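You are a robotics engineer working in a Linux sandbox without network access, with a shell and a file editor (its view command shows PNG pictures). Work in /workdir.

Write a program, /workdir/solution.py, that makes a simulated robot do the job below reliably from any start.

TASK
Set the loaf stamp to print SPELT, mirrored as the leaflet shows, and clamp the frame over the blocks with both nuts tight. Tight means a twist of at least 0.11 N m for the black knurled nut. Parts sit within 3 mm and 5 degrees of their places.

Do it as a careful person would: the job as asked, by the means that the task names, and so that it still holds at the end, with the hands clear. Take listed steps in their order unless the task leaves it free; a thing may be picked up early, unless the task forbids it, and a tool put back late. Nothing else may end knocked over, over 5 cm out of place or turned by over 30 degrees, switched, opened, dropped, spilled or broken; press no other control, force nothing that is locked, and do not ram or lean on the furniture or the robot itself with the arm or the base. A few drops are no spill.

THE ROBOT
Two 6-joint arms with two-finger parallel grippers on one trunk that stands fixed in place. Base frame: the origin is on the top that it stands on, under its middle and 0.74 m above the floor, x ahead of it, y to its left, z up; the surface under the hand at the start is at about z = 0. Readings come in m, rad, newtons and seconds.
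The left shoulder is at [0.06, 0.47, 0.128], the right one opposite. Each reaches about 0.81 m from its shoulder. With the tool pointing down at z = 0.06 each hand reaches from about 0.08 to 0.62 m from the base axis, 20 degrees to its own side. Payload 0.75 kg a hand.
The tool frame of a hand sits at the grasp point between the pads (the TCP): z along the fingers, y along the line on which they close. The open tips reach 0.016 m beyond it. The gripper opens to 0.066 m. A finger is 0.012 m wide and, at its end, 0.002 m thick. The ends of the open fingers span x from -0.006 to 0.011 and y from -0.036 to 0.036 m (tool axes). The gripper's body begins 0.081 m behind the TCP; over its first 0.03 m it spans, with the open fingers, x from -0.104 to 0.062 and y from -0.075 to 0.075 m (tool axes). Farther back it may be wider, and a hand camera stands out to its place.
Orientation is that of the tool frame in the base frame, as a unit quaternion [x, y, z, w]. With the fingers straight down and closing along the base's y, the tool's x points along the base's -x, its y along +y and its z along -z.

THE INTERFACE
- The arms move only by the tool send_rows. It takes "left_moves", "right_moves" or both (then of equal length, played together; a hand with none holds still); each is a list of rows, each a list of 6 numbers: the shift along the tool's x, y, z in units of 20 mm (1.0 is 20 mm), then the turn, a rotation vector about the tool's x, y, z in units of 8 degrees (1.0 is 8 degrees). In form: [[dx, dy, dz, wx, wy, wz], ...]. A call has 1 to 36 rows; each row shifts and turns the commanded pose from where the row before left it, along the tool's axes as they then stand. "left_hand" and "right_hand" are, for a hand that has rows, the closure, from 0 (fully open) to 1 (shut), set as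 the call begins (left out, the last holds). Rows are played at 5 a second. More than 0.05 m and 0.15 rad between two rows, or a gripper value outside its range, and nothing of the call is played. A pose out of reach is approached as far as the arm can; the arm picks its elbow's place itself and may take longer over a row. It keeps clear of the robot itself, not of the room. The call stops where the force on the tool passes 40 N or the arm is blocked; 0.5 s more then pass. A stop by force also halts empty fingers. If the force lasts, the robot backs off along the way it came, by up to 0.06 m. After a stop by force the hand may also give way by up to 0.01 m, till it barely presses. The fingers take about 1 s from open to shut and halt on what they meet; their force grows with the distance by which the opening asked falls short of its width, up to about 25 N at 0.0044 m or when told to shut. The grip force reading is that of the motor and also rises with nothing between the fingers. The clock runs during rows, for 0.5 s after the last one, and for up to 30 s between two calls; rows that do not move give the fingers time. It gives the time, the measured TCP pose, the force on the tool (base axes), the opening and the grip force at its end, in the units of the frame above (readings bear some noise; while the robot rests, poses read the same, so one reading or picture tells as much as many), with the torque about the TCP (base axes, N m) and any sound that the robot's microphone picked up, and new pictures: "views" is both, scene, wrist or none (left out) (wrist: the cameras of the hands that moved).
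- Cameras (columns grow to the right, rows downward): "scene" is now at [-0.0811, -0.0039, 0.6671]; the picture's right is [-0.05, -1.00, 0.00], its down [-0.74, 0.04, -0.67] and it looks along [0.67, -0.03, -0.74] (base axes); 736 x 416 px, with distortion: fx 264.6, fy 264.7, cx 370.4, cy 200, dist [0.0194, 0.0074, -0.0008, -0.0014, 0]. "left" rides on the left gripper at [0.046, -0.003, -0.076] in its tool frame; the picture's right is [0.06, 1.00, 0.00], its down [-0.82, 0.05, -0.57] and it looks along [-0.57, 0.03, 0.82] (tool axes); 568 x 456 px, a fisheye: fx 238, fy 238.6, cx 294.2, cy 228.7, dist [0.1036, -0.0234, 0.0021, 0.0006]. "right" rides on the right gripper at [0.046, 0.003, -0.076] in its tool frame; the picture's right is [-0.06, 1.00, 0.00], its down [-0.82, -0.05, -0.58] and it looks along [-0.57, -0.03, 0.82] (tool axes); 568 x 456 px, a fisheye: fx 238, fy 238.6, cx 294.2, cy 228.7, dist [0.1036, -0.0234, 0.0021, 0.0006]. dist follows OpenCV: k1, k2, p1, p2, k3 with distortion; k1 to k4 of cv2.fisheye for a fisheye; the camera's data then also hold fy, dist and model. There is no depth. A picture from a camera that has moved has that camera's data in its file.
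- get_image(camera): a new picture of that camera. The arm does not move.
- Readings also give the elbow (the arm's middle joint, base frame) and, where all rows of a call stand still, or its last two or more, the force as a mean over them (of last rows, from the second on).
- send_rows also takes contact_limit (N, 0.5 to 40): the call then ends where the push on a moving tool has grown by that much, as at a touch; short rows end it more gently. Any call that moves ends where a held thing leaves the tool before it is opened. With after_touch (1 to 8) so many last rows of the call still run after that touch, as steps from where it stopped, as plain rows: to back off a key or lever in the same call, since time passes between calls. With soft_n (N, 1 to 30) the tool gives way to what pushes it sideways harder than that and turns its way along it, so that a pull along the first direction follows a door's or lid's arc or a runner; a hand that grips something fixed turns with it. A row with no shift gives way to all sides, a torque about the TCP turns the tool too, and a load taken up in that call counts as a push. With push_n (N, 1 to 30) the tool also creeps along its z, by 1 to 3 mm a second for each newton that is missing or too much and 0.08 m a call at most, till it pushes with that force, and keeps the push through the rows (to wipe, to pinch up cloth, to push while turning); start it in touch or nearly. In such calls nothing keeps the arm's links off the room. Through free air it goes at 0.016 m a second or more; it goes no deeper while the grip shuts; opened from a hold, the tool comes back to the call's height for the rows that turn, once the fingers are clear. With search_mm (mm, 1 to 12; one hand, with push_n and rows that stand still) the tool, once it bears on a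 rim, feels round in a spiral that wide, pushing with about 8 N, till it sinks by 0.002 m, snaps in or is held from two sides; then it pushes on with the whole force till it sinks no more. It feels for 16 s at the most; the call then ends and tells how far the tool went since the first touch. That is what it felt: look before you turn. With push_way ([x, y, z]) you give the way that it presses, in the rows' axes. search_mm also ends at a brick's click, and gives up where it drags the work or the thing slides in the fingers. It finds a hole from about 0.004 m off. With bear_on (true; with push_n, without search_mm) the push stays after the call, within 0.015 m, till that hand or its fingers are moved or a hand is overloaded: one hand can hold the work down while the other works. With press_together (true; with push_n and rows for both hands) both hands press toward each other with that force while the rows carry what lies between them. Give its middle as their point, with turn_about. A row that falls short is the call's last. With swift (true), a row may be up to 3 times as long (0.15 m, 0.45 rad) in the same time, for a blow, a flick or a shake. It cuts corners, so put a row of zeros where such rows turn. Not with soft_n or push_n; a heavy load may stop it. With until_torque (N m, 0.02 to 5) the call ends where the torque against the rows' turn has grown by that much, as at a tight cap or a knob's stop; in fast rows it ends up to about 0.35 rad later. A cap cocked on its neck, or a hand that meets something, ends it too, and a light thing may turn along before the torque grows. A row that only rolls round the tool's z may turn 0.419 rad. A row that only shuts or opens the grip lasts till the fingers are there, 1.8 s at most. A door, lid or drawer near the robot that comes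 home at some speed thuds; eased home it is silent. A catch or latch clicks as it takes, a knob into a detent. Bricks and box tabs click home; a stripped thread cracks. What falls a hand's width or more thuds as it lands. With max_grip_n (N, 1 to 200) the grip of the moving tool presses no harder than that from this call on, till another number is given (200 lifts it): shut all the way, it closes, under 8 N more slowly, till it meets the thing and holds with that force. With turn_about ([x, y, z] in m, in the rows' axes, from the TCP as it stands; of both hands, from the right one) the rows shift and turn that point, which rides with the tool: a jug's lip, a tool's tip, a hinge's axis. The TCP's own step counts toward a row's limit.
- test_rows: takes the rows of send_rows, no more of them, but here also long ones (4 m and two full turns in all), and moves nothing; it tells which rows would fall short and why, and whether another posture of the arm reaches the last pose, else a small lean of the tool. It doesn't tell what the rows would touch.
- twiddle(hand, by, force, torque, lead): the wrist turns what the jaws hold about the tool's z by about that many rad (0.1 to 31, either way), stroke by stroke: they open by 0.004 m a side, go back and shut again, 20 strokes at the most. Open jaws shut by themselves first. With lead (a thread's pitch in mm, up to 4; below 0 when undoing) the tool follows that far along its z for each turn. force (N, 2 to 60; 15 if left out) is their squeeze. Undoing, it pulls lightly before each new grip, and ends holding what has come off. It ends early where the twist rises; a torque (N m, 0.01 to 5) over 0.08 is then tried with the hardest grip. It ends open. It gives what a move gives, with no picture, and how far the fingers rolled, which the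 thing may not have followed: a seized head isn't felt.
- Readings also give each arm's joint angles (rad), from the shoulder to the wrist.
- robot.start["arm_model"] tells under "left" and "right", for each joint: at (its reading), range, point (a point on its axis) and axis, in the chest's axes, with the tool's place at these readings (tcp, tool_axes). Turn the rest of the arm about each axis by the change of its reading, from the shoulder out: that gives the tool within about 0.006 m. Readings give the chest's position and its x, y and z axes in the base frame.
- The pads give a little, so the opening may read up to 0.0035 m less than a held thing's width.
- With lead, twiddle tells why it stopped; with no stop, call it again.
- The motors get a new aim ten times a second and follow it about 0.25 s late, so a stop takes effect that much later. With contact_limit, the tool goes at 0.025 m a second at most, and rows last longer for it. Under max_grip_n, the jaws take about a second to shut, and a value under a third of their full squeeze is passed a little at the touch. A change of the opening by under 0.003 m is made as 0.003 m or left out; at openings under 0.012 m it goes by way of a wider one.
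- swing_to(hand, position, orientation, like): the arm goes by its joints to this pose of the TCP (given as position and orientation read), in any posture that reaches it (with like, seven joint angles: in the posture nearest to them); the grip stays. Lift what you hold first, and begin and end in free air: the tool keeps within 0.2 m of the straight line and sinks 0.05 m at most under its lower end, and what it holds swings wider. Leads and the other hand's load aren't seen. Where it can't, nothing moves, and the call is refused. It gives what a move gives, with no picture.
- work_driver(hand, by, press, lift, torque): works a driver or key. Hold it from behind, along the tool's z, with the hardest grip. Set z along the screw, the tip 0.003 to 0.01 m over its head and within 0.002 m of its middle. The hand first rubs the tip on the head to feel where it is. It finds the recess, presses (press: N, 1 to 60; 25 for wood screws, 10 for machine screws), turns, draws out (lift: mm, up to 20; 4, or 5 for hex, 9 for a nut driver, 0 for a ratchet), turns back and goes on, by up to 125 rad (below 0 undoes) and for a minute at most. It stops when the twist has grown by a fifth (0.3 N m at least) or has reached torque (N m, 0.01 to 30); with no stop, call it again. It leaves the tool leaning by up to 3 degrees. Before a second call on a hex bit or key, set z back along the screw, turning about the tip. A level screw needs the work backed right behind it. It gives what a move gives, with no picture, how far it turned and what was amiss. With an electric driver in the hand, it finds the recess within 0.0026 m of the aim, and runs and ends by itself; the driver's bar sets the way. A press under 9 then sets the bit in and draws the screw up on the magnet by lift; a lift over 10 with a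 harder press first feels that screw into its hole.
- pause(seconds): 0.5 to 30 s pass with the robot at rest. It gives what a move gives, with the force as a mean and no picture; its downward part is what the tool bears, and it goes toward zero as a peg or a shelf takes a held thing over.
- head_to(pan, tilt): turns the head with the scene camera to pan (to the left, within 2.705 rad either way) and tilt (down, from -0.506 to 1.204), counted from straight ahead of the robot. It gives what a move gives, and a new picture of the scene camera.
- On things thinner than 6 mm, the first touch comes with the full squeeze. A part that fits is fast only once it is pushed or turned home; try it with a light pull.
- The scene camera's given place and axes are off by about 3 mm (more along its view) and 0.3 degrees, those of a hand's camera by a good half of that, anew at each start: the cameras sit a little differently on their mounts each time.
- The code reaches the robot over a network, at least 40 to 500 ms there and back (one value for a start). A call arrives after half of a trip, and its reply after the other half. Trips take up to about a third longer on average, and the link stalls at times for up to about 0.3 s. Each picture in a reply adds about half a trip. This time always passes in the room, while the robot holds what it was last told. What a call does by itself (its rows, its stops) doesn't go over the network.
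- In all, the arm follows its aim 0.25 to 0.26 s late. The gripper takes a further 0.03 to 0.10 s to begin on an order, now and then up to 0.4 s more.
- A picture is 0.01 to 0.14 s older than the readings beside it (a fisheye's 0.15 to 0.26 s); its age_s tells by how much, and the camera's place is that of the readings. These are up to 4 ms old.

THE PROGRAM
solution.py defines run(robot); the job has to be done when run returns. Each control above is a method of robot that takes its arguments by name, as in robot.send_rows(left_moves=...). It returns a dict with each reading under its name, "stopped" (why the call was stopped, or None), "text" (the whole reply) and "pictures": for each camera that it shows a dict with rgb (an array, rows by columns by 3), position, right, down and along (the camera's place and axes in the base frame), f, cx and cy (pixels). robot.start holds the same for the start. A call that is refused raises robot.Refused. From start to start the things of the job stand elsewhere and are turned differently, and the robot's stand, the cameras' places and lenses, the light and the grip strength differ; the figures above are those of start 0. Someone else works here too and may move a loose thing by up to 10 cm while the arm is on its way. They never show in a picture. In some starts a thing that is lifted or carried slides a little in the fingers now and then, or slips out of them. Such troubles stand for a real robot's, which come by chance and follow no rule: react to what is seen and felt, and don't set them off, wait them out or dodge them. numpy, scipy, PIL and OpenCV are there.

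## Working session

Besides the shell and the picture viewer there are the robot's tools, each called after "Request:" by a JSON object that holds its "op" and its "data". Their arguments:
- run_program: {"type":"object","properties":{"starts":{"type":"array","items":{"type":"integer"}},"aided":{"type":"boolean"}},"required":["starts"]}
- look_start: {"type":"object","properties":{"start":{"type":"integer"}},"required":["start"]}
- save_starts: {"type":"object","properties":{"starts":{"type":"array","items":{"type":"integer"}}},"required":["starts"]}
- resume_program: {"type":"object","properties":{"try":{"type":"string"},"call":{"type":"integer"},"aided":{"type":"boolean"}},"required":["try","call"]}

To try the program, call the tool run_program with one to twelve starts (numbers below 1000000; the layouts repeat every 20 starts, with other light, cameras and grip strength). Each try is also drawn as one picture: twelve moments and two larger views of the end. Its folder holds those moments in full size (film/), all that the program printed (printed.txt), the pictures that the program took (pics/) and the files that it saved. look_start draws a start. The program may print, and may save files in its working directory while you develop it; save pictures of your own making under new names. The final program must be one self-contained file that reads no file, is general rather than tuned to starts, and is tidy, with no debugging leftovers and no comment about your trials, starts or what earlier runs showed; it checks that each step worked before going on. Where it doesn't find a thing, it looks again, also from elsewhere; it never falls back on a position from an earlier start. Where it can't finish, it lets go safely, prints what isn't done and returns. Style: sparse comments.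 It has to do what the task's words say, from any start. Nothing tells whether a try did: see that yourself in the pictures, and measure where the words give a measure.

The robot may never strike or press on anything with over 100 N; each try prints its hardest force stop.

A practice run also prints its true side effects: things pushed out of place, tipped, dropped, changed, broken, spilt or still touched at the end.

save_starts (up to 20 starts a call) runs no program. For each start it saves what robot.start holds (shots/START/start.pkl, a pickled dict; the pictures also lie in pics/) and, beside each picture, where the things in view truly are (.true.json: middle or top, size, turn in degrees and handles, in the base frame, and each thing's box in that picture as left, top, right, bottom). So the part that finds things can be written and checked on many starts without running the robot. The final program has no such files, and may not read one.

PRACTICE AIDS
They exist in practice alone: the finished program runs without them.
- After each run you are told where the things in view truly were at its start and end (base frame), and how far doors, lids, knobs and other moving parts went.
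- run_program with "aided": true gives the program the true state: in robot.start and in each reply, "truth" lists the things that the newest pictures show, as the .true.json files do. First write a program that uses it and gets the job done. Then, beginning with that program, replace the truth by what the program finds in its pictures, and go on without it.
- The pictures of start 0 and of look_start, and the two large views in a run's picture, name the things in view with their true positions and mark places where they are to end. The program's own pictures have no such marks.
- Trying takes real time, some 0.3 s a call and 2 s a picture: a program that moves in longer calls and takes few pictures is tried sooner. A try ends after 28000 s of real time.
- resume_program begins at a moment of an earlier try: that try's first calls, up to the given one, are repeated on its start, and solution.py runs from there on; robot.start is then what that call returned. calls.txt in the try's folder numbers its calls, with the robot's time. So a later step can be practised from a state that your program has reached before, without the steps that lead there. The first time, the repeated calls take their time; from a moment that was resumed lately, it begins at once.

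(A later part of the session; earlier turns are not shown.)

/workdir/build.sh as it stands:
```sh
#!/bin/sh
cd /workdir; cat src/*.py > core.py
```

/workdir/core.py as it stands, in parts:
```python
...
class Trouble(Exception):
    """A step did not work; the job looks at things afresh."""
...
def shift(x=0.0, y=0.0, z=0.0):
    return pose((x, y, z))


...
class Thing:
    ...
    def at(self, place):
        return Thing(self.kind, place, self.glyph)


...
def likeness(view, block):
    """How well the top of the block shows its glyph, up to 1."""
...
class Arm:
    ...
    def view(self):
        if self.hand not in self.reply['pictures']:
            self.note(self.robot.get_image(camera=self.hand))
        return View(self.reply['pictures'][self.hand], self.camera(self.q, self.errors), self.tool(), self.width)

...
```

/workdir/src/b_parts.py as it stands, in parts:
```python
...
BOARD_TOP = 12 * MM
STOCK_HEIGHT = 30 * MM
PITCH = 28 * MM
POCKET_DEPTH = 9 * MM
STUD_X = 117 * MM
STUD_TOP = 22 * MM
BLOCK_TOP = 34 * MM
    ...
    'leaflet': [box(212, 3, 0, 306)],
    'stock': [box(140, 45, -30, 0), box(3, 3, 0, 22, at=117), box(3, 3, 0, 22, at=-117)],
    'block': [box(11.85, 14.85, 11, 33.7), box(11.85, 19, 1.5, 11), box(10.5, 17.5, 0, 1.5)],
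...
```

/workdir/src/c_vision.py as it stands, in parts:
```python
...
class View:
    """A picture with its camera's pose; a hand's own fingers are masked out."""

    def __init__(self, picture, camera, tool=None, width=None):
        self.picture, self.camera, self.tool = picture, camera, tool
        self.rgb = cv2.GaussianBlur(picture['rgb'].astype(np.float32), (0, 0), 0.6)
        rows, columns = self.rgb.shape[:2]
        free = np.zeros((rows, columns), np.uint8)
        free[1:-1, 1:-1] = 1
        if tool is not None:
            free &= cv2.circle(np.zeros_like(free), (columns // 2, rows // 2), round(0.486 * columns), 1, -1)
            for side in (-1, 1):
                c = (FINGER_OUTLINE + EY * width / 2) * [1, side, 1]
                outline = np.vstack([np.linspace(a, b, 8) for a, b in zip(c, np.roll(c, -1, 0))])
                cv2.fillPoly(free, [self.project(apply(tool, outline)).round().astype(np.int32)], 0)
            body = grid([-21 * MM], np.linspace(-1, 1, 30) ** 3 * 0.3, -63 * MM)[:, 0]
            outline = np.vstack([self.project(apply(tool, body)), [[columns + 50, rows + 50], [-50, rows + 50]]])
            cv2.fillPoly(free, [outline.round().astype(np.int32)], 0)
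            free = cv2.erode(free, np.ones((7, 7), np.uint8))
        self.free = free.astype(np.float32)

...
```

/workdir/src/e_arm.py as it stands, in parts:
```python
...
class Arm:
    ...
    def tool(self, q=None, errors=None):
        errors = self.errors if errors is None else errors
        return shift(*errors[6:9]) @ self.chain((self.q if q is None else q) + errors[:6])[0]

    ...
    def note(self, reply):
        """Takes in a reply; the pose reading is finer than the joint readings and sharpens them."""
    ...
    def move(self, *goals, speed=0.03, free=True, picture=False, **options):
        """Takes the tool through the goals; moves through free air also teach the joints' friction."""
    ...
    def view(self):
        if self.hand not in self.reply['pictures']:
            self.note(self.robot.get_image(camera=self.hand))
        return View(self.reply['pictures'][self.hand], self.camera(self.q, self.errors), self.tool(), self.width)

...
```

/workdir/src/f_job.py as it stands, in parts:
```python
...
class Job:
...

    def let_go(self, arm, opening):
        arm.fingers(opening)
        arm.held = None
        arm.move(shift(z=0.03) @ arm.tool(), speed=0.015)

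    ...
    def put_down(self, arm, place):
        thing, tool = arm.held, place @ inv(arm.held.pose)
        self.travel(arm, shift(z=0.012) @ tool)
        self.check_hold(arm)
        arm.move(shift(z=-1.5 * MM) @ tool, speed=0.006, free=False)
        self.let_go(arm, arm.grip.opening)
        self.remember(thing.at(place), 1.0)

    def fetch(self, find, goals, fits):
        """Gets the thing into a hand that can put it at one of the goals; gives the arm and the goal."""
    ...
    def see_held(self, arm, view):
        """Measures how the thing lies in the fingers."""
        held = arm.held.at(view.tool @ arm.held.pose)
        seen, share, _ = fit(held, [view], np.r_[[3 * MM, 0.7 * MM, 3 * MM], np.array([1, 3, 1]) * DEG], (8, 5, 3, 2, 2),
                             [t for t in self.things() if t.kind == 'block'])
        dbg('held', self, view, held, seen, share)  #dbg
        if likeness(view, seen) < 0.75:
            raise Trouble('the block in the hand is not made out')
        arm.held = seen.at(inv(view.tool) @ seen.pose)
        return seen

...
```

Request:
{"op": "run_program", "data": {"starts": [3], "aided": true}}

```text
start 3: the program ran to its end; ended at 110 s after 32 calls; force stops 0; side effects: ls ear1 is still touched; picture: runs/008_start3/film.png
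truly, at the start (base frame, m): walnut stamp stock middle [0.365, 0.07, 0.038], turned -90.0 degrees; letter-p block middle [0.31, 0.27, 0.031], turned -90.0 degrees; wheat-ear block middle [0.398, 0.241, 0.031], turned 85.0 degrees; letter-t block middle [0.404, 0.363, 0.03], turned 76.0 degrees; letter-l block middle [0.31, -0.13, 0.03], turned -88.0 degrees; wheat-ear block middle [0.318, -0.242, 0.031], turned 170.0 degrees; letter-s block middle [0.418, -0.295, 0.031], turned -25.0 degrees; letter-e block middle [0.441, 0.315, 0.03], turned 84.0 degrees; keeper frame middle [0.49, 0.136, 0.016], turned 96.0 degrees; black knurled nut middle [0.363, -0.185, 0.019], turned 114.0 degrees; black knurled nut middle [0.518, -0.273, 0.019], turned -9.0 degrees; letter-y block middle [0.39, -0.13, 0.031], turned -94.0 degrees; loaf stamp board middle [0.37, 0.07, 0.006], turned -90.0 degrees; loaf stamp leaflet middle [0.645, -0.17, 0.133], turned -90.0 degrees; letter-o block middle [0.31, 0.335, 0.031], turned -93.0 degrees
truly, at the end (base frame, m): walnut stamp stock middle [0.365, 0.07, 0.038], turned -90.0 degrees; letter-p block middle [0.31, 0.27, 0.031], turned -90.0 degrees; wheat-ear block middle [0.366, 0.154, 0.095], turned -90.0 degrees; letter-t block middle [0.404, 0.363, 0.03], turned 76.0 degrees; letter-l block middle [0.31, -0.13, 0.03], turned -88.0 degrees; wheat-ear block middle [0.318, -0.242, 0.031], turned 170.0 degrees; letter-s block middle [0.418, -0.295, 0.031], turned -25.0 degrees; letter-e block middle [0.441, 0.315, 0.03], turned 84.0 degrees; keeper frame middle [0.49, 0.136, 0.016], turned 96.0 degrees; black knurled nut middle [0.363, -0.185, 0.019], turned 114.0 degrees; black knurled nut middle [0.518, -0.273, 0.019], turned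 -9.0 degrees; loaf stamp board middle [0.37, 0.07, 0.006], turned -90.0 degrees; letter-o block middle [0.31, 0.335, 0.031], turned -93.0 degrees; letter-y block middle [0.39, -0.13, 0.031], turned -94.0 degrees; napkin middle [0.548, -0.566, 0.026], its own corners [[0.475, -0.494, 0.001], [0.531, -0.617, 0.001], [0.5, -0.658, 0.01], [0.69, -0.5, 0.003]], 23% lying open; loaf stamp leaflet middle [0.645, -0.17, 0.133], turned -90.0 degrees
ir/core.py", line 1085, in set_block
    tool = self.aim(arm, view, goal)
  File "/workdir/core.py", line 1065, in aim
    stock = self.see_stock(view, [self.see_held(arm, view)])
                                  ~~~~~~~~~~~~~^^^^^^^^^^^
  File "/workdir/core.py", line 1058, in see_held
    raise Trouble('the block in the hand is not made out')
core.Trouble: the block in the hand is not made out

calls 32 t 109.5 cpu 6
```

```bash
cd /workdir/runs/008_start3; cat log.txt | head -70; ls ov; wc -l /workdir/core.py
```

```text
[5] frame 0.09 keeper fra d[ 0.5 -2.6 -0. ] yaw 0.0 tilt 0.0/0
[6]   stock 0.99 465 [ 7.4 12.2 -4.6][4.4 0.3 1.7] walnut sta d[14.8 -9.6 -4.6] yaw 2.0 tilt 4.4/0
[6] learn left [ -4.4   1.6   1.   54.7  50.8 -36.4  12.9   6.3   2.4  -0.5   0.3  -0.1   0.2   0.5   0.2] max misfit 0.2
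[7]   stock 0.93 496 [-0.8 -0.8  1.4][-0.6 -0.3 -0.2] walnut sta d[ 1.5 -1.5  1.4] yaw 0.1 tilt 0.7/0
[7] learn left [-13.   -0.2  -4.7  50.1  59.3 -44.5  11.6   2.2  -1.5   1.6   0.1  -1.5   1.7  -0.2   0.2] max misfit 1.2
[8]   stock 0.89 485 [-0.9 -1.9 -1.3][-0.3  0.3 -0.3] walnut sta d[ 0.3 -1.3 -1.3] yaw -0.0 tilt 0.5/0
[8] learn left [-15.5   2.3  -5.5  53.3  54.6 -47.1  10.3   2.5   0.7   1.7   0.5  -0.2  -1.4  -1.7   0.2] max misfit 1.5
[9]   stock 0.97 405 [-0.7 -0.7 -0.1][ 0.5 -0.2 -0.2] walnut sta d[ 1.6 -1.6 -0.1] yaw 0.1 tilt 0.5/0
[9] learn left [-20.2   3.9  -6.4  52.7  55.8 -50.7   8.7   0.5   0.4   1.5   1.   -1.    1.   -1.4   0.2] max misfit 1.5
[10]   stock 0.95 216 [-0.4 -1.   0.2][ 0.1 -0.1 -0.1] walnut sta d[ 1.3 -1.9  0.2] yaw 0.2 tilt 0.2/0
[10] learn left [-19.6   4.1  -6.4  53.3  56.6 -50.    9.4   0.6   0.2   1.7   0.7  -1.3   0.6  -2.    0.2] max misfit 1.6
[15]   stock 0.96 465 [ 13.4   9.6 -11.2][-0.8 -4.  -2.4] walnut sta d[ 11.9 -15.9 -11.1] yaw -2.1 tilt 4.1/0
[15] learn right [  2.   -4.4  -2.1  39.4 -55.3 -40.2  -6.9  -8.8  -0.5   0.3  -0.3  -0.1  -0.5  -0.1  -0.2] max misfit 0.1
[16]   stock 0.93 481 [ 0.8 -0.4  1.2][0.1 0.2 0.3] walnut sta d[ 1.9 -3.1  1.2] yaw 0.6 tilt 0.2/0
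[16] learn right [ -3.1  -4.5  -9.8  39.4 -47.4 -44.6  -7.2  -7.1  -4.4   1.9   0.5  -1.8   0.    1.3  -0.2] max misfit 0.5
[17]   stock 0.86 485 [-2.6 -0.5  0.1][-0.3 -0.2 -0. ] walnut sta d[1.7 0.3 0.1] yaw 0.2 tilt 0.4/0
[17] learn right [ -3.2  -4.8 -11.8  39.4 -47.9 -45.5  -6.3  -8.9  -5.1   3.2   1.8  -1.9   1.6   1.6  -0.2] max misfit 0.7
[18]   stock 0.33 419 [-12.4  -3.3  -2.3][11.6 -0.2 -0. ] walnut sta d[-0.3 10.1 -2.2] yaw 0.2 tilt 11.6/0
[19]   stock 0.99 220 [-0.1  1.7 -0. ][0.7 0.4 0.1] walnut sta d[ 4.1 -2.1 -0. ] yaw 0.3 tilt 0.8/0
[19] learn right [  2.   -4.   -9.7  39.2 -48.9 -40.4  -4.3  -9.9  -3.9   3.    1.4  -1.9   3.9   0.3  -0.2] max misfit 2.7
[20]   stock 0.99 407 [ 0.1  0.1 -0.1][-0.1 -0.1  0.3] walnut sta d[ 2.3 -2.4 -0.1] yaw 0.5 tilt 0.1/0
[20] learn right [  0.5  -4.3  -8.3  38.9 -50.1 -41.   -5.2  -9.3  -3.4   3.    1.3  -1.6   3.1  -0.   -0.2] max misfit 3.0
[23] found frame None 0.00 keeper fra d[ 0.5 -2.6 -0. ] yaw 0.0 tilt 0.0/0
[23] found block P 0.96 letter-p b d[ 0.8 -1.7 -1.2] yaw -0.4 tilt 0.0/0
[23] found block O 0.95 letter-o b d[ 0.9 -2.2 -1.9] yaw -0.2 tilt 0.0/0
[23] found block E 0.92 letter-e b d[ 0.6 -1.  -0.4] yaw -1.1 tilt 0.0/0
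[23] found block ear 0.94 wheat-ear  d[ 1.1 -0.5 -1. ] yaw 0.4 tilt 0.0/0
[23] found block T 0.96 letter-t b d[ 0.4 -1.2 -0.7] yaw -0.3 tilt 0.0/0
[23] found block ear 0.88 wheat-ear  d[ 4.4 -3.  -1.4] yaw -0.1 tilt 0.0/0
[23] found block L 0.96 letter-l b d[ 4.  -3.7  0.1] yaw -0.2 tilt 0.0/0
[23] found nut None 1.00 black knur d[ 5.4 -3.1 -2.7] yaw 66.0 tilt 0.0/0
[23] found block Y 0.96 letter-y b d[ 4.9 -2.6 -0.4] yaw 0.1 tilt 0.0/0
[23] found block S 0.95 letter-s b d[ 5.7 -2.2 -1.8] yaw 0.3 tilt 0.0/0
[23] found nut None 1.00 black knur d[ 6.6 -1.5 -1.6] yaw 9.0 tilt 0.0/0
[23] PLAN block ear at [399. 241.  11.] left turn 0 lean 0 cost 0.0 to [367. 152.  33.] final
[25]   see block ear 0.83 like 0.93 True wheat-ear  d[ 1.5 -2.  -2.4] yaw 0.2 tilt 0.3/0
[31]   grip w 28.8 miss [ 0.4 -1.1 -0.3]
[32]   held 0.95 like 0.00 [-0.3 -0.1  0.7][-0.2 -0.8 -0. ] wheat-ear  d[ 1.5 -1.5 -1.4] yaw 0.2 tilt 0.6/0
[32] Traceback (most recent call last):
  File "/workdir/harness.py", line 91, in drive
    try: (fn or c.run)(rec)
         ~~~~~~~~~~~~~^^^^^
  File "/workdir/core.py", line 1113, in run
    Job(robot).work()
    ~~~~~~~~~~~~~~~^^
  File "/workdir/core.py", line 1108, in work
    self.set_block(k, glyph)
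    ~~~~~~~~~~~~~~^^^^^^^^^^
  File "/workdir/core.py", line 1085, in set_block
    tool = self.aim(arm, view, goal)
  File "/workdir/core.py", line 1065, in aim
    stock = self.see_stock(view, [self.see_held(arm, view)])
                                  ~~~~~~~~~~~~~^^^^^^^^^^^
  File "/workdir/core.py", line 1058, in see_held
    raise Trouble('the block in the hand is not made out')
core.Trouble: the block in the hand is not made out

006_stock.jpg
007_stock.jpg
008_stock.jpg
009_stock.jpg
010_stock.jpg
015_stock.jpg
016_stock.jpg
017_stock.jpg
018_stock.jpg
019_stock.jpg
020_stock.jpg
025_see.jpg
032_held.jpg
1113 /workdir/core.py
```

View /workdir/runs/008_start3/ov/032_held.jpg

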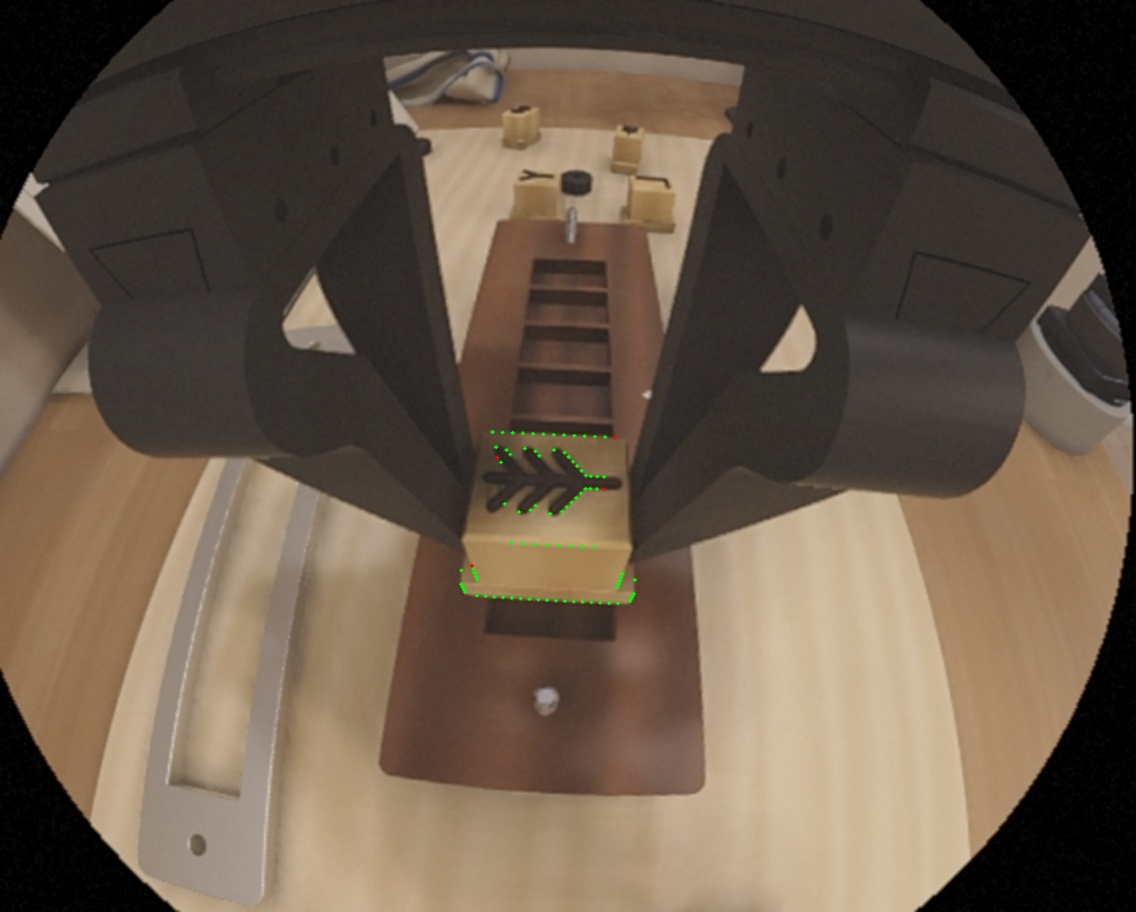

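```bash
cd /workdir; python3 - <<'E'
s=open('src/c_vision.py').read()
s=s.replace("""    \"\"\"A picture with its camera's pose; a hand's own fingers are masked out.\"\"\"
""","""    \"\"\"A picture with its camera's pose; given their opening, a hand's own fingers are masked out.\"\"\"
""")
s=s.replace("""            free &= cv2.circle(np.zeros_like(free), (columns // 2, rows // 2), round(0.486 * columns), 1, -1)
            for side""","""            free &= cv2.circle(np.zeros_like(free), (columns // 2, rows // 2), round(0.486 * columns), 1, -1)
        if width is not None:
            for side""")
open('src/c_vision.py','w').write(s)
s=open('src/f_job.py').read()
s=s.replace("""        held = arm.held.at(view.tool @ arm.held.pose)
""","""        held, view = arm.held.at(view.tool @ arm.held.pose), View(view.picture, view.camera, view.tool)
""")
open('src/f_job.py','w').write(s)
E
./build.sh
```

```text
(no output)
```

Request:
{"op": "run_program", "data": {"starts": [3], "aided": true}}

```text
start 3: the program ran to its end; ended at 123 s after 39 calls; force stops 0; side effects: none; picture: runs/009_start3/film.png
truly, at the start (base frame, m): walnut stamp stock middle [0.365, 0.07, 0.038], turned -90.0 degrees; letter-p block middle [0.31, 0.27, 0.031], turned -90.0 degrees; wheat-ear block middle [0.398, 0.241, 0.031], turned 85.0 degrees; letter-t block middle [0.404, 0.363, 0.03], turned 76.0 degrees; letter-l block middle [0.31, -0.13, 0.03], turned -88.0 degrees; wheat-ear block middle [0.318, -0.242, 0.031], turned 170.0 degrees; letter-s block middle [0.418, -0.295, 0.031], turned -25.0 degrees; letter-e block middle [0.441, 0.315, 0.03], turned 84.0 degrees; keeper frame middle [0.49, 0.136, 0.016], turned 96.0 degrees; black knurled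 nut middle [0.363, -0.185, 0.019], turned 114.0 degrees; black knurled nut middle [0.518, -0.273, 0.019], turned -9.0 degrees; letter-y block middle [0.39, -0.13, 0.031], turned -94.0 degrees; loaf stamp board middle [0.37, 0.07, 0.006], turned -90.0 degrees; loaf stamp leaflet middle [0.645, -0.17, 0.133], turned -90.0 degrees; letter-o block middle [0.31, 0.335, 0.031], turned -93.0 degrees
truly, at the end (base frame, m): walnut stamp stock middle [0.365, 0.07, 0.038], turned -90.0 degrees; letter-p block middle [0.31, 0.27, 0.031], turned -90.0 degrees; wheat-ear block middle [0.365, 0.154, 0.053], turned -90.0 degrees; letter-t block middle [0.404, 0.363, 0.03], turned 76.0 degrees; letter-l block middle [0.31, -0.13, 0.03], turned -88.0 degrees; wheat-ear block middle [0.318, -0.242, 0.031], turned 170.0 degrees; letter-s block middle [0.418, -0.295, 0.031], turned -25.0 degrees; letter-e block middle [0.441, 0.315, 0.03], turned 84.0 degrees; keeper frame middle [0.49, 0.136, 0.016], turned 96.0 degrees; black knurled nut middle [0.363, -0.185, 0.019], turned 114.0 degrees; black knurled nut middle [0.518, -0.273, 0.019], turned -9.0 degrees; loaf stamp board middle [0.37, 0.07, 0.006], turned -90.0 degrees; letter-o block middle [0.31, 0.335, 0.031], turned -93.0 degrees; letter-y block middle [0.39, -0.13, 0.031], turned -94.0 degrees; napkin middle [0.548, -0.566, 0.026], its own corners [[0.475, -0.494, 0.001], [0.531, -0.617, 0.001], [0.5, -0.658, 0.01], [0.69, -0.5, 0.003]], 23% lying open; loaf stamp leaflet middle [0.645, -0.17, 0.133], turned -90.0 degrees
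py", line 1097, in set_block
    view = arm.view()
  File "/workdir/core.py", line 727, in view
    self.note(self.robot.get_image(camera=self.hand))
    ~~~~~~~~~^^^^^^^^^^^^^^^^^^^^^^^^^^^^^^^^^^^^^^^^
  File "/workdir/core.py", line 635, in note
    self.reply, self.width = reply, reply[self.hand + '_width']
                                    ~~~~~^^^^^^^^^^^^^^^^^^^^^^
KeyError: 'left_width'

calls 39 t None cpu 6
```

```bash
cd /workdir/runs/009_start3; grep -v -e found -e learn log.txt | tail -n +13 | cut -c1-170
```

```text
[23] PLAN block ear at [399. 240.  11.] left turn 0 lean 0 cost 0.0 to [367. 152.  33.] final
[25]   see block ear 0.87 like 0.94 True wheat-ear  d[ 1.4 -2.1 -2.5] yaw 0.1 tilt 0.3/0
[32]   grip w 28.8 miss [ 0.3 -0.4 -0.8]
[33]   held 0.85 like 0.78 [0.2 0.1 0.6][ 0.1 -0.8 -0. ] wheat-ear  d[ 1.  -1.4 -2.2] yaw 0.5 tilt 0.8/0
[33]   stock 0.96 282 [-1.  -0.9  0. ][ 0.2  0.  -0.1] walnut sta d[ 1.4 -1.3  0. ] yaw 0.2 tilt 0.2/0
[35]   held 0.87 like 0.78 [ 0.1  0.  -0.1][ 0.  0. -0.] wheat-ear  d[ 1.1 -1.  -1.9] yaw 0.2 tilt 0.3/1
[35]   stock 0.95 303 [ 0.1 -0.3 -0.1][ 0.2  0.  -0.1] walnut sta d[ 1.1 -1.4 -0.1] yaw 0.1 tilt 0.2/0
[35]   hover [-0.4  0.3 12.4][0.1 0.1 0.1] F [-0.4, 1.4, -1.8]
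[36]   hover [ 0.   1.1 -0.9][-0.   0.   0.2] F [2.7, -3.2, 4.0]
[39] Traceback (most recent call last):
  File "/workdir/harness.py", line 91, in drive
    try: (fn or c.run)(rec)
         ~~~~~~~~~~~~~^^^^^
  File "/workdir/core.py", line 1114, in run
    Job(robot).work()
    ~~~~~~~~~~~~~~~^^
  File "/workdir/core.py", line 1109, in work
    self.set_block(k, glyph)
    ~~~~~~~~~~~~~~^^^^^^^^^^
  File "/workdir/core.py", line 1097, in set_block
    view = arm.view()
  File "/workdir/core.py", line 727, in view
    self.note(self.robot.get_image(camera=self.hand))
    ~~~~~~~~~^^^^^^^^^^^^^^^^^^^^^^^^^^^^^^^^^^^^^^^^
  File "/workdir/core.py", line 635, in note
    self.reply, self.width = reply, reply[self.hand + '_width']
                                    ~~~~~^^^^^^^^^^^^^^^^^^^^^^
KeyError: 'left_width'
```

```bash
cd /workdir; sed -i 's/^STOCK_HEIGHT = 30/STOCK_HEIGHT = 32/; s/^POCKET_DEPTH = 9/POCKET_DEPTH = 10/; s/^STUD_TOP = 22/STUD_TOP = 20/; s/box(140, 45, -30, 0), box(3, 3, 0, 22, at=117), box(3, 3, 0, 22, at=-117)/box(140, 45, -32, 0), box(3, 3, 0, 20, at=117), box(3, 3, 0, 20, at=-117)/' src/b_parts.py
python3 - <<'E'
s=open('src/e_arm.py').read()
s=s.replace("""        if self.hand not in self.reply['pictures']:
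            self.note(self.robot.get_image(camera=self.hand))
        return View(self.reply['pictures'][self.hand], self.camera""","""        picture = (self.reply['pictures'] or self.robot.get_image(camera=self.hand)['pictures'])[self.hand]
        return View(picture, self.camera""")
open('src/e_arm.py','w').write(s)
s=open('src/f_job.py').read()
s=s.replace("if likeness(view, seen) < 0.75:\n            raise Trouble('the block in","if likeness(view, seen) < 0.6:\n            raise Trouble('the block in")
s=s.replace("""        arm.move(shift(z=0.03) @ arm.tool(), speed=0.015)""","""        return arm.move(shift(z=0.035) @ arm.tool(), speed=0.015, picture=picture)""").replace("def let_go(self, arm, opening):","def let_go(self, arm, opening, picture=False):")
s=s.replace("""        self.let_go(arm, arm.grip.opening)
        self.seated[k] = block.at(goal)
        view = arm.view()
""","""        view = self.let_go(arm, arm.grip.opening, picture=True)
        self.seated[k] = block.at(goal)
""")
open('src/f_job.py','w').write(s)
E
./build.sh
```

```text
(no output)
```

Request:
{"op": "run_program", "data": {"starts": [3], "aided": true}}

```text
start 3: the program ran to its end; ended at 307 s after 114 calls; force stops 0; side effects: none; picture: runs/010_start3/film.png
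truly, at the start (base frame, m): walnut stamp stock middle [0.365, 0.07, 0.038], turned -90.0 degrees; letter-p block middle [0.31, 0.27, 0.031], turned -90.0 degrees; wheat-ear block middle [0.398, 0.241, 0.031], turned 85.0 degrees; letter-t block middle [0.404, 0.363, 0.03], turned 76.0 degrees; letter-l block middle [0.31, -0.13, 0.03], turned -88.0 degrees; wheat-ear block middle [0.318, -0.242, 0.031], turned 170.0 degrees; letter-s block middle [0.418, -0.295, 0.031], turned -25.0 degrees; letter-e block middle [0.441, 0.315, 0.03], turned 84.0 degrees; keeper frame middle [0.49, 0.136, 0.016], turned 96.0 degrees; black knurled nut middle [0.363, -0.185, 0.019], turned 114.0 degrees; black knurled nut middle [0.518, -0.273, 0.019], turned -9.0 degrees; letter-y block middle [0.39, -0.13, 0.031], turned -94.0 degrees; loaf stamp board middle [0.37, 0.07, 0.006], turned -90.0 degrees; loaf stamp leaflet middle [0.645, -0.17, 0.133], turned -90.0 degrees; letter-o block middle [0.31, 0.335, 0.031], turned -93.0 degrees
truly, at the end (base frame, m): walnut stamp stock middle [0.365, 0.07, 0.038], turned -90.0 degrees; letter-p block middle [0.365, 0.042, 0.053], turned -90.0 degrees; wheat-ear block middle [0.365, 0.154, 0.053], turned -90.0 degrees; letter-t block middle [0.404, 0.363, 0.03], turned 76.0 degrees; letter-l block middle [0.287, -0.078, 0.03], turned -83.0 degrees; wheat-ear block middle [0.365, -0.014, 0.053], turned -90.0 degrees; letter-s block middle [0.365, 0.014, 0.053], turned -90.0 degrees; letter-e block middle [0.365, 0.07, 0.052], turned -90.0 degrees; keeper frame middle [0.49, 0.136, 0.016], turned 96.0 degrees; black knurled nut middle [0.363, -0.185, 0.019], turned 114.0 degrees; black knurled nut middle [0.518, -0.273, 0.019],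 turned -9.0 degrees; letter-y block middle [0.39, -0.13, 0.031], turned -94.0 degrees; letter-o block middle [0.31, 0.335, 0.031], turned -93.0 degrees; loaf stamp board middle [0.37, 0.07, 0.006], turned -90.0 degrees; loaf stamp leaflet middle [0.645, -0.17, 0.133], turned -90.0 degrees; dark trug handle middle [0.425, 0.69, 0.008], turned -90.0 degrees
bda grip: grip.turn % 180 == 0 and 0 <= grip.lean <= 30)
                           ^^^^^^^^^^^^^^^^^^^^^^^^^^^^^^^^^^^^^^^^^^^^^^^^^^^^^^^^^^^
  File "/workdir/core.py", line 1045, in fetch
    self.take(arm, thing, grip)
    ~~~~~~~~~^^^^^^^^^^^^^^^^^^
  File "/workdir/core.py", line 1001, in take
    raise Lost('the %s is not where it was' % thing.kind)
core.Lost: the block is not where it was

calls 114 t 306.9 cpu 10
```

```bash
cd /workdir/runs/010_start3; grep -v -e found -e learn log.txt | tail -n +13 | cut -c1-150
```

```text
[23] PLAN block ear at [398. 239.  12.] left turn 0 lean 0 cost 0.0 to [365. 152.  34.] final
[25]   see block ear 0.83 like 0.94 True wheat-ear  d[-0.1 -1.9 -0.5] yaw 0.2 tilt 0.4/0
[30]   grip w 28.8 miss [-0.  -0.2 -0.4]
[31]   held 0.85 like 0.76 [-0.4 -0.   0.8][-0.1 -0.7  0.1] wheat-ear  d[-0.  -2.3  0.7] yaw 0.3 tilt 0.6/0
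[31]   stock 0.96 287 [-0.1 -0.2  0.3][ 0.2 -0.1 -0.1] walnut sta d[ 0.6 -2.3  0.3] yaw 0.2 tilt 0.2/0
[33]   held 0.84 like 0.76 [0.  0.1 0.1][ 0.1 -0.1  0. ] wheat-ear  d[ 0.8 -2.7  0.7] yaw 0.4 tilt 0.6/0
[33]   stock 0.93 289 [0.1 0.3 0.4][ 0.  -0.1  0.1] walnut sta d[ 0.8 -2.4  0.4] yaw 0.3 tilt 0.1/0
[38]   hover [ 0.2 -0.1 12.1][-0.   0.1  0.2] F [1.3, -1.7, -1.4]
[39]   hover [0.3 0.3 0.2][-0.   0.1  0.1] F [3.3, -1.6, 5.3]
[41]   see block ear 0.91 like 0.88 True wheat-ear  d[ 0.5 -2.9  0.1] yaw -0.0 tilt 0.6/0
[41]   SEATED -3 [0.8 0.  0.4][-0.2 -0.6 -0.3]
[41] PLAN block ear at [ 321. -245.   12.] right turn 180 lean 0 cost 0.0 to [366. -16.  34.] final
[43]   see block ear 0.90 like 0.88 True wheat-ear  d[ 3.9 -4.1 -0.5] yaw -0.1 tilt 0.9/0
[48]   grip w 28.8 miss [-1.  -0.5 -0.2]
[49]   held 0.81 like 0.77 [-0.4 -0.1  0.4][-0.   1.3  0.2] wheat-ear  d[ 0.6 -2.7 -0.4] yaw 0.6 tilt 2.0/1
[49]   stock 0.86 213 [-0.4  0.9 -0.5][ 0.3 -0.  -0. ] walnut sta d[ 1.7 -2.  -0.5] yaw 0.3 tilt 0.3/0
[51]   held 0.79 like 0.77 [-0.1 -0.  -0.1][-0.1  0.   0.1] wheat-ear  d[ 0.8 -3.1 -0.1] yaw 0.4 tilt 0.2/1
[51]   stock 0.79 268 [ 0.8 -1.1 -0.4][ 0.3 -0.1  0.1] walnut sta d[ 0.7 -2.8 -0.4] yaw 0.4 tilt 0.3/0
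[57]   hover [-0.8  0.  15.5][0.  0.1 0.3] F [1.7, 1.5, -0.4]
[58]   hover [0.1 0.4 0.1][-0.   0.2 -0.1] F [-3.3, -4.3, -1.0]
[60]   see block ear 0.93 like 0.89 True wheat-ear  d[ 1.7 -2.5 -0.3] yaw 0.4 tilt 1.0/0
[60]   SEATED 3 [-0.5  0.7 -0. ][0.7 0.8 0.1]
[60] PLAN block S at [ 422. -298.   11.] right turn 0 lean 10 cost 1.0 to [366.  11.  34.] final
[61]   see block S 0.89 like 0.90 True letter-s b d[ 4.8 -2.   0. ] yaw -0.1 tilt 0.7/0
[67]   grip w 28.8 miss [ 0.3 -0.3  0.8]
[68]   held 0.88 like 0.82 [-0.6 -0.1  0.4][-0.4 -0.1  0.2] letter-s b d[ 0.7 -2.4 -0.9] yaw 0.4 tilt 0.4/1
[68]   stock 0.96 135 [-0.8  0.1 -0.5][ 0.2 -0.2 -0.2] walnut sta d[ 0.8 -2.  -0.5] yaw 0.2 tilt 0.3/0
[71]   held 0.87 like 0.82 [ 0.3  0.1 -0.1][ 0.2 -0.3  0.2] letter-s b d[ 0.3 -2.4 -0.8] yaw 0.5 tilt 0.1/1
[71]   stock 0.95 161 [ 0.3  0.3 -1.5][ 0.4 -0.1  0.1] walnut sta d[ 1.1 -2.3 -1.5] yaw 0.3 tilt 0.4/0
[73]   hover [ 0.3  0.1 12.1][ 0.  -0.  -0.2] F [5.3, 8.5, 1.2]
[74]   hover [-0.3  1.   0.9][-0.   0.   0.3] F [-5.1, -7.6, -3.3]
[76]   see block S 0.96 like 0.94 True letter-s b d[ 0.3 -2.9 -1.3] yaw 0.6 tilt 1.2/0
[76]   SEATED 2 [-0.3  0.8 -1. ][-0.7 -1.   0.3]
[76] PLAN block P at [310. 268.  12.] left turn 180 lean 0 cost 0.0 to [366.  40.  34.] final
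[78]   see block P 0.90 like 0.95 True letter-p b d[-0.1 -3.5 -0.3] yaw 0.3 tilt 0.3/0
[82]   grip w 28.8 miss [-0.4  0.3  0.8]
[83]   held 0.87 like 0.78 [-0.6  0.1  0.2][ 0.3  0.4 -0.1] letter-p b d[ 1.  -2.1 -0.1] yaw 0.3 tilt 0.6/0
[83]   stock 0.91 136 [-0.5 -0.2 -0. ][ 0.2  0.1 -0. ] walnut sta d[ 0.8 -1.7 -0. ] yaw 0.3 tilt 0.2/0
[87]   held 0.85 like 0.78 [-0.5  0.  -0.5][ 0.1  0.4 -0.1] letter-p b d[ 0.8 -2.5 -0.7] yaw -0.0 tilt 0.7/0
[87]   stock 0.90 136 [0.1 0.2 0.1][ 0.2  0.1 -0. ] walnut sta d[ 1.  -1.9  0.1] yaw 0.2 tilt 0.2/0
[93]   hover [-1.8 -2.  10.3][-0.3  0.3  0. ] F [-4.3, 5.0, -3.1]
[94]   hover [ 0.1  0.3 -0.5][ 0.1 -0.1 -0. ] F [-1.1, 0.7, -1.2]
[96]   see block P 0.94 like 0.90 True letter-p b d[ 0.7 -2.2  0.1] yaw 0.2 tilt 0.3/0
[96]   SEATED 1 [ 0.3 -0.3  0.4][ 0.2  0.2 -0.1]
[96] PLAN block E at [441. 313.  12.] left turn 0 lean 0 cost 0.0 to [366.  68.  34.] final
[97]   see block E 0.89 like 0.95 True letter-e b d[-0.6 -1.6  0.9] yaw -0.2 tilt 0.4/0
[100]   grip w 28.8 miss [0.3 0.2 0.5]
[101]   held 0.88 like 0.79 [ 0.1 -0.1  0.3][-0.3 -0.8  0. ] letter-e b d[ 0.6 -1.9  0.1] yaw 0.1 tilt 0.9/0
[101]   stock 0.94 187 [ 0.4 -0.4  0.1][ 0.1 -0.1  0. ] walnut sta d[ 0.6 -2.3  0.1] yaw 0.2 tilt 0.1/0
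[105]   held 0.91 like 0.79 [ 0.  -0.   0.1][-0.1 -0.1 -0. ] letter-e b d[ 0.9 -1.9  0.8] yaw 0.3 tilt 0.1/1
[105]   stock 0.91 175 [-0.   0.1  0.2][ 0.1 -0.2  0. ] walnut sta d[ 0.6 -2.3  0.2] yaw 0.2 tilt 0.2/0
[109]   hover [ 0.4 -0.4 13.2][-0.  -0.1  0.1] F [-1.1, 1.4, -2.2]
[110]   hover [0.2 0.2 0.1][ 0.4 -0.3 -0.1] F [1.5, -2.6, 0.9]
[112]   see block E 0.95 like 0.90 True letter-e b d[-0. -2.  1.] yaw 0.2 tilt 0.3/0
[112]   SEATED 0 [-0.3 -0.5  0.3][ 0.3 -0.1 -0.1]
[112] PLAN block L at [ 313. -134.   12.] right turn 0 lean 0 cost 0.0 to [256.   7.  12.] RELAY
[114]   see block L 0.05 like 0.36 False letter-l b d[ 27.8 -56.7   0.7] yaw -4.2 tilt 0.3/0
[114] Traceback (most recent call last):
  File "/workdir/harness.py", line 91, in drive
    try: (fn or c.run)(rec)
         ~~~~~~~~~~~~~^^^^^
  File "/workdir/core.py", line 1112, in run
    Job(robot).work()
    ~~~~~~~~~~~~~~~^^
  File "/workdir/core.py", line 1107, in work
    self.set_block(k, glyph)
    ~~~~~~~~~~~~~~^^^^^^^^^^
  File "/workdir/core.py", line 1080, in set_block
    arm, goal = self.fetch(lambda: self.find_block(glyph, self.pocket(k)),
                ~~~~~~~~~~^^^^^^^^^^^^^^^^^^^^^^^^^^^^^^^^^^^^^^^^^^^^^^^^
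                           lambda: [self.pocket(k, turned) for turned in range(1 + (glyph == 'S'))],
                           ^^^^^^^^^^^^^^^^^^^^^^^^^^^^^^^^^^^^^^^^^^^^^^^^^^^^^^^^^^^^^^^^^^^^^^^^^
                           lambda grip: grip.turn % 180 == 0 and 0 <= grip.lean <= 30)
                           ^^^^^^^^^^^^^^^^^^^^^^^^^^^^^^^^^^^^^^^^^^^^^^^^^^^^^^^^^^^
  File "/workdir/core.py", line 1045, in fetch
    self.take(arm, thing, grip)
    ~~~~~~~~~^^^^^^^^^^^^^^^^^^
  File "/workdir/core.py", line 1001, in take
    raise Lost('the %s is not where it was' % thing.kind)
core.Lost: the block is not where it was
```

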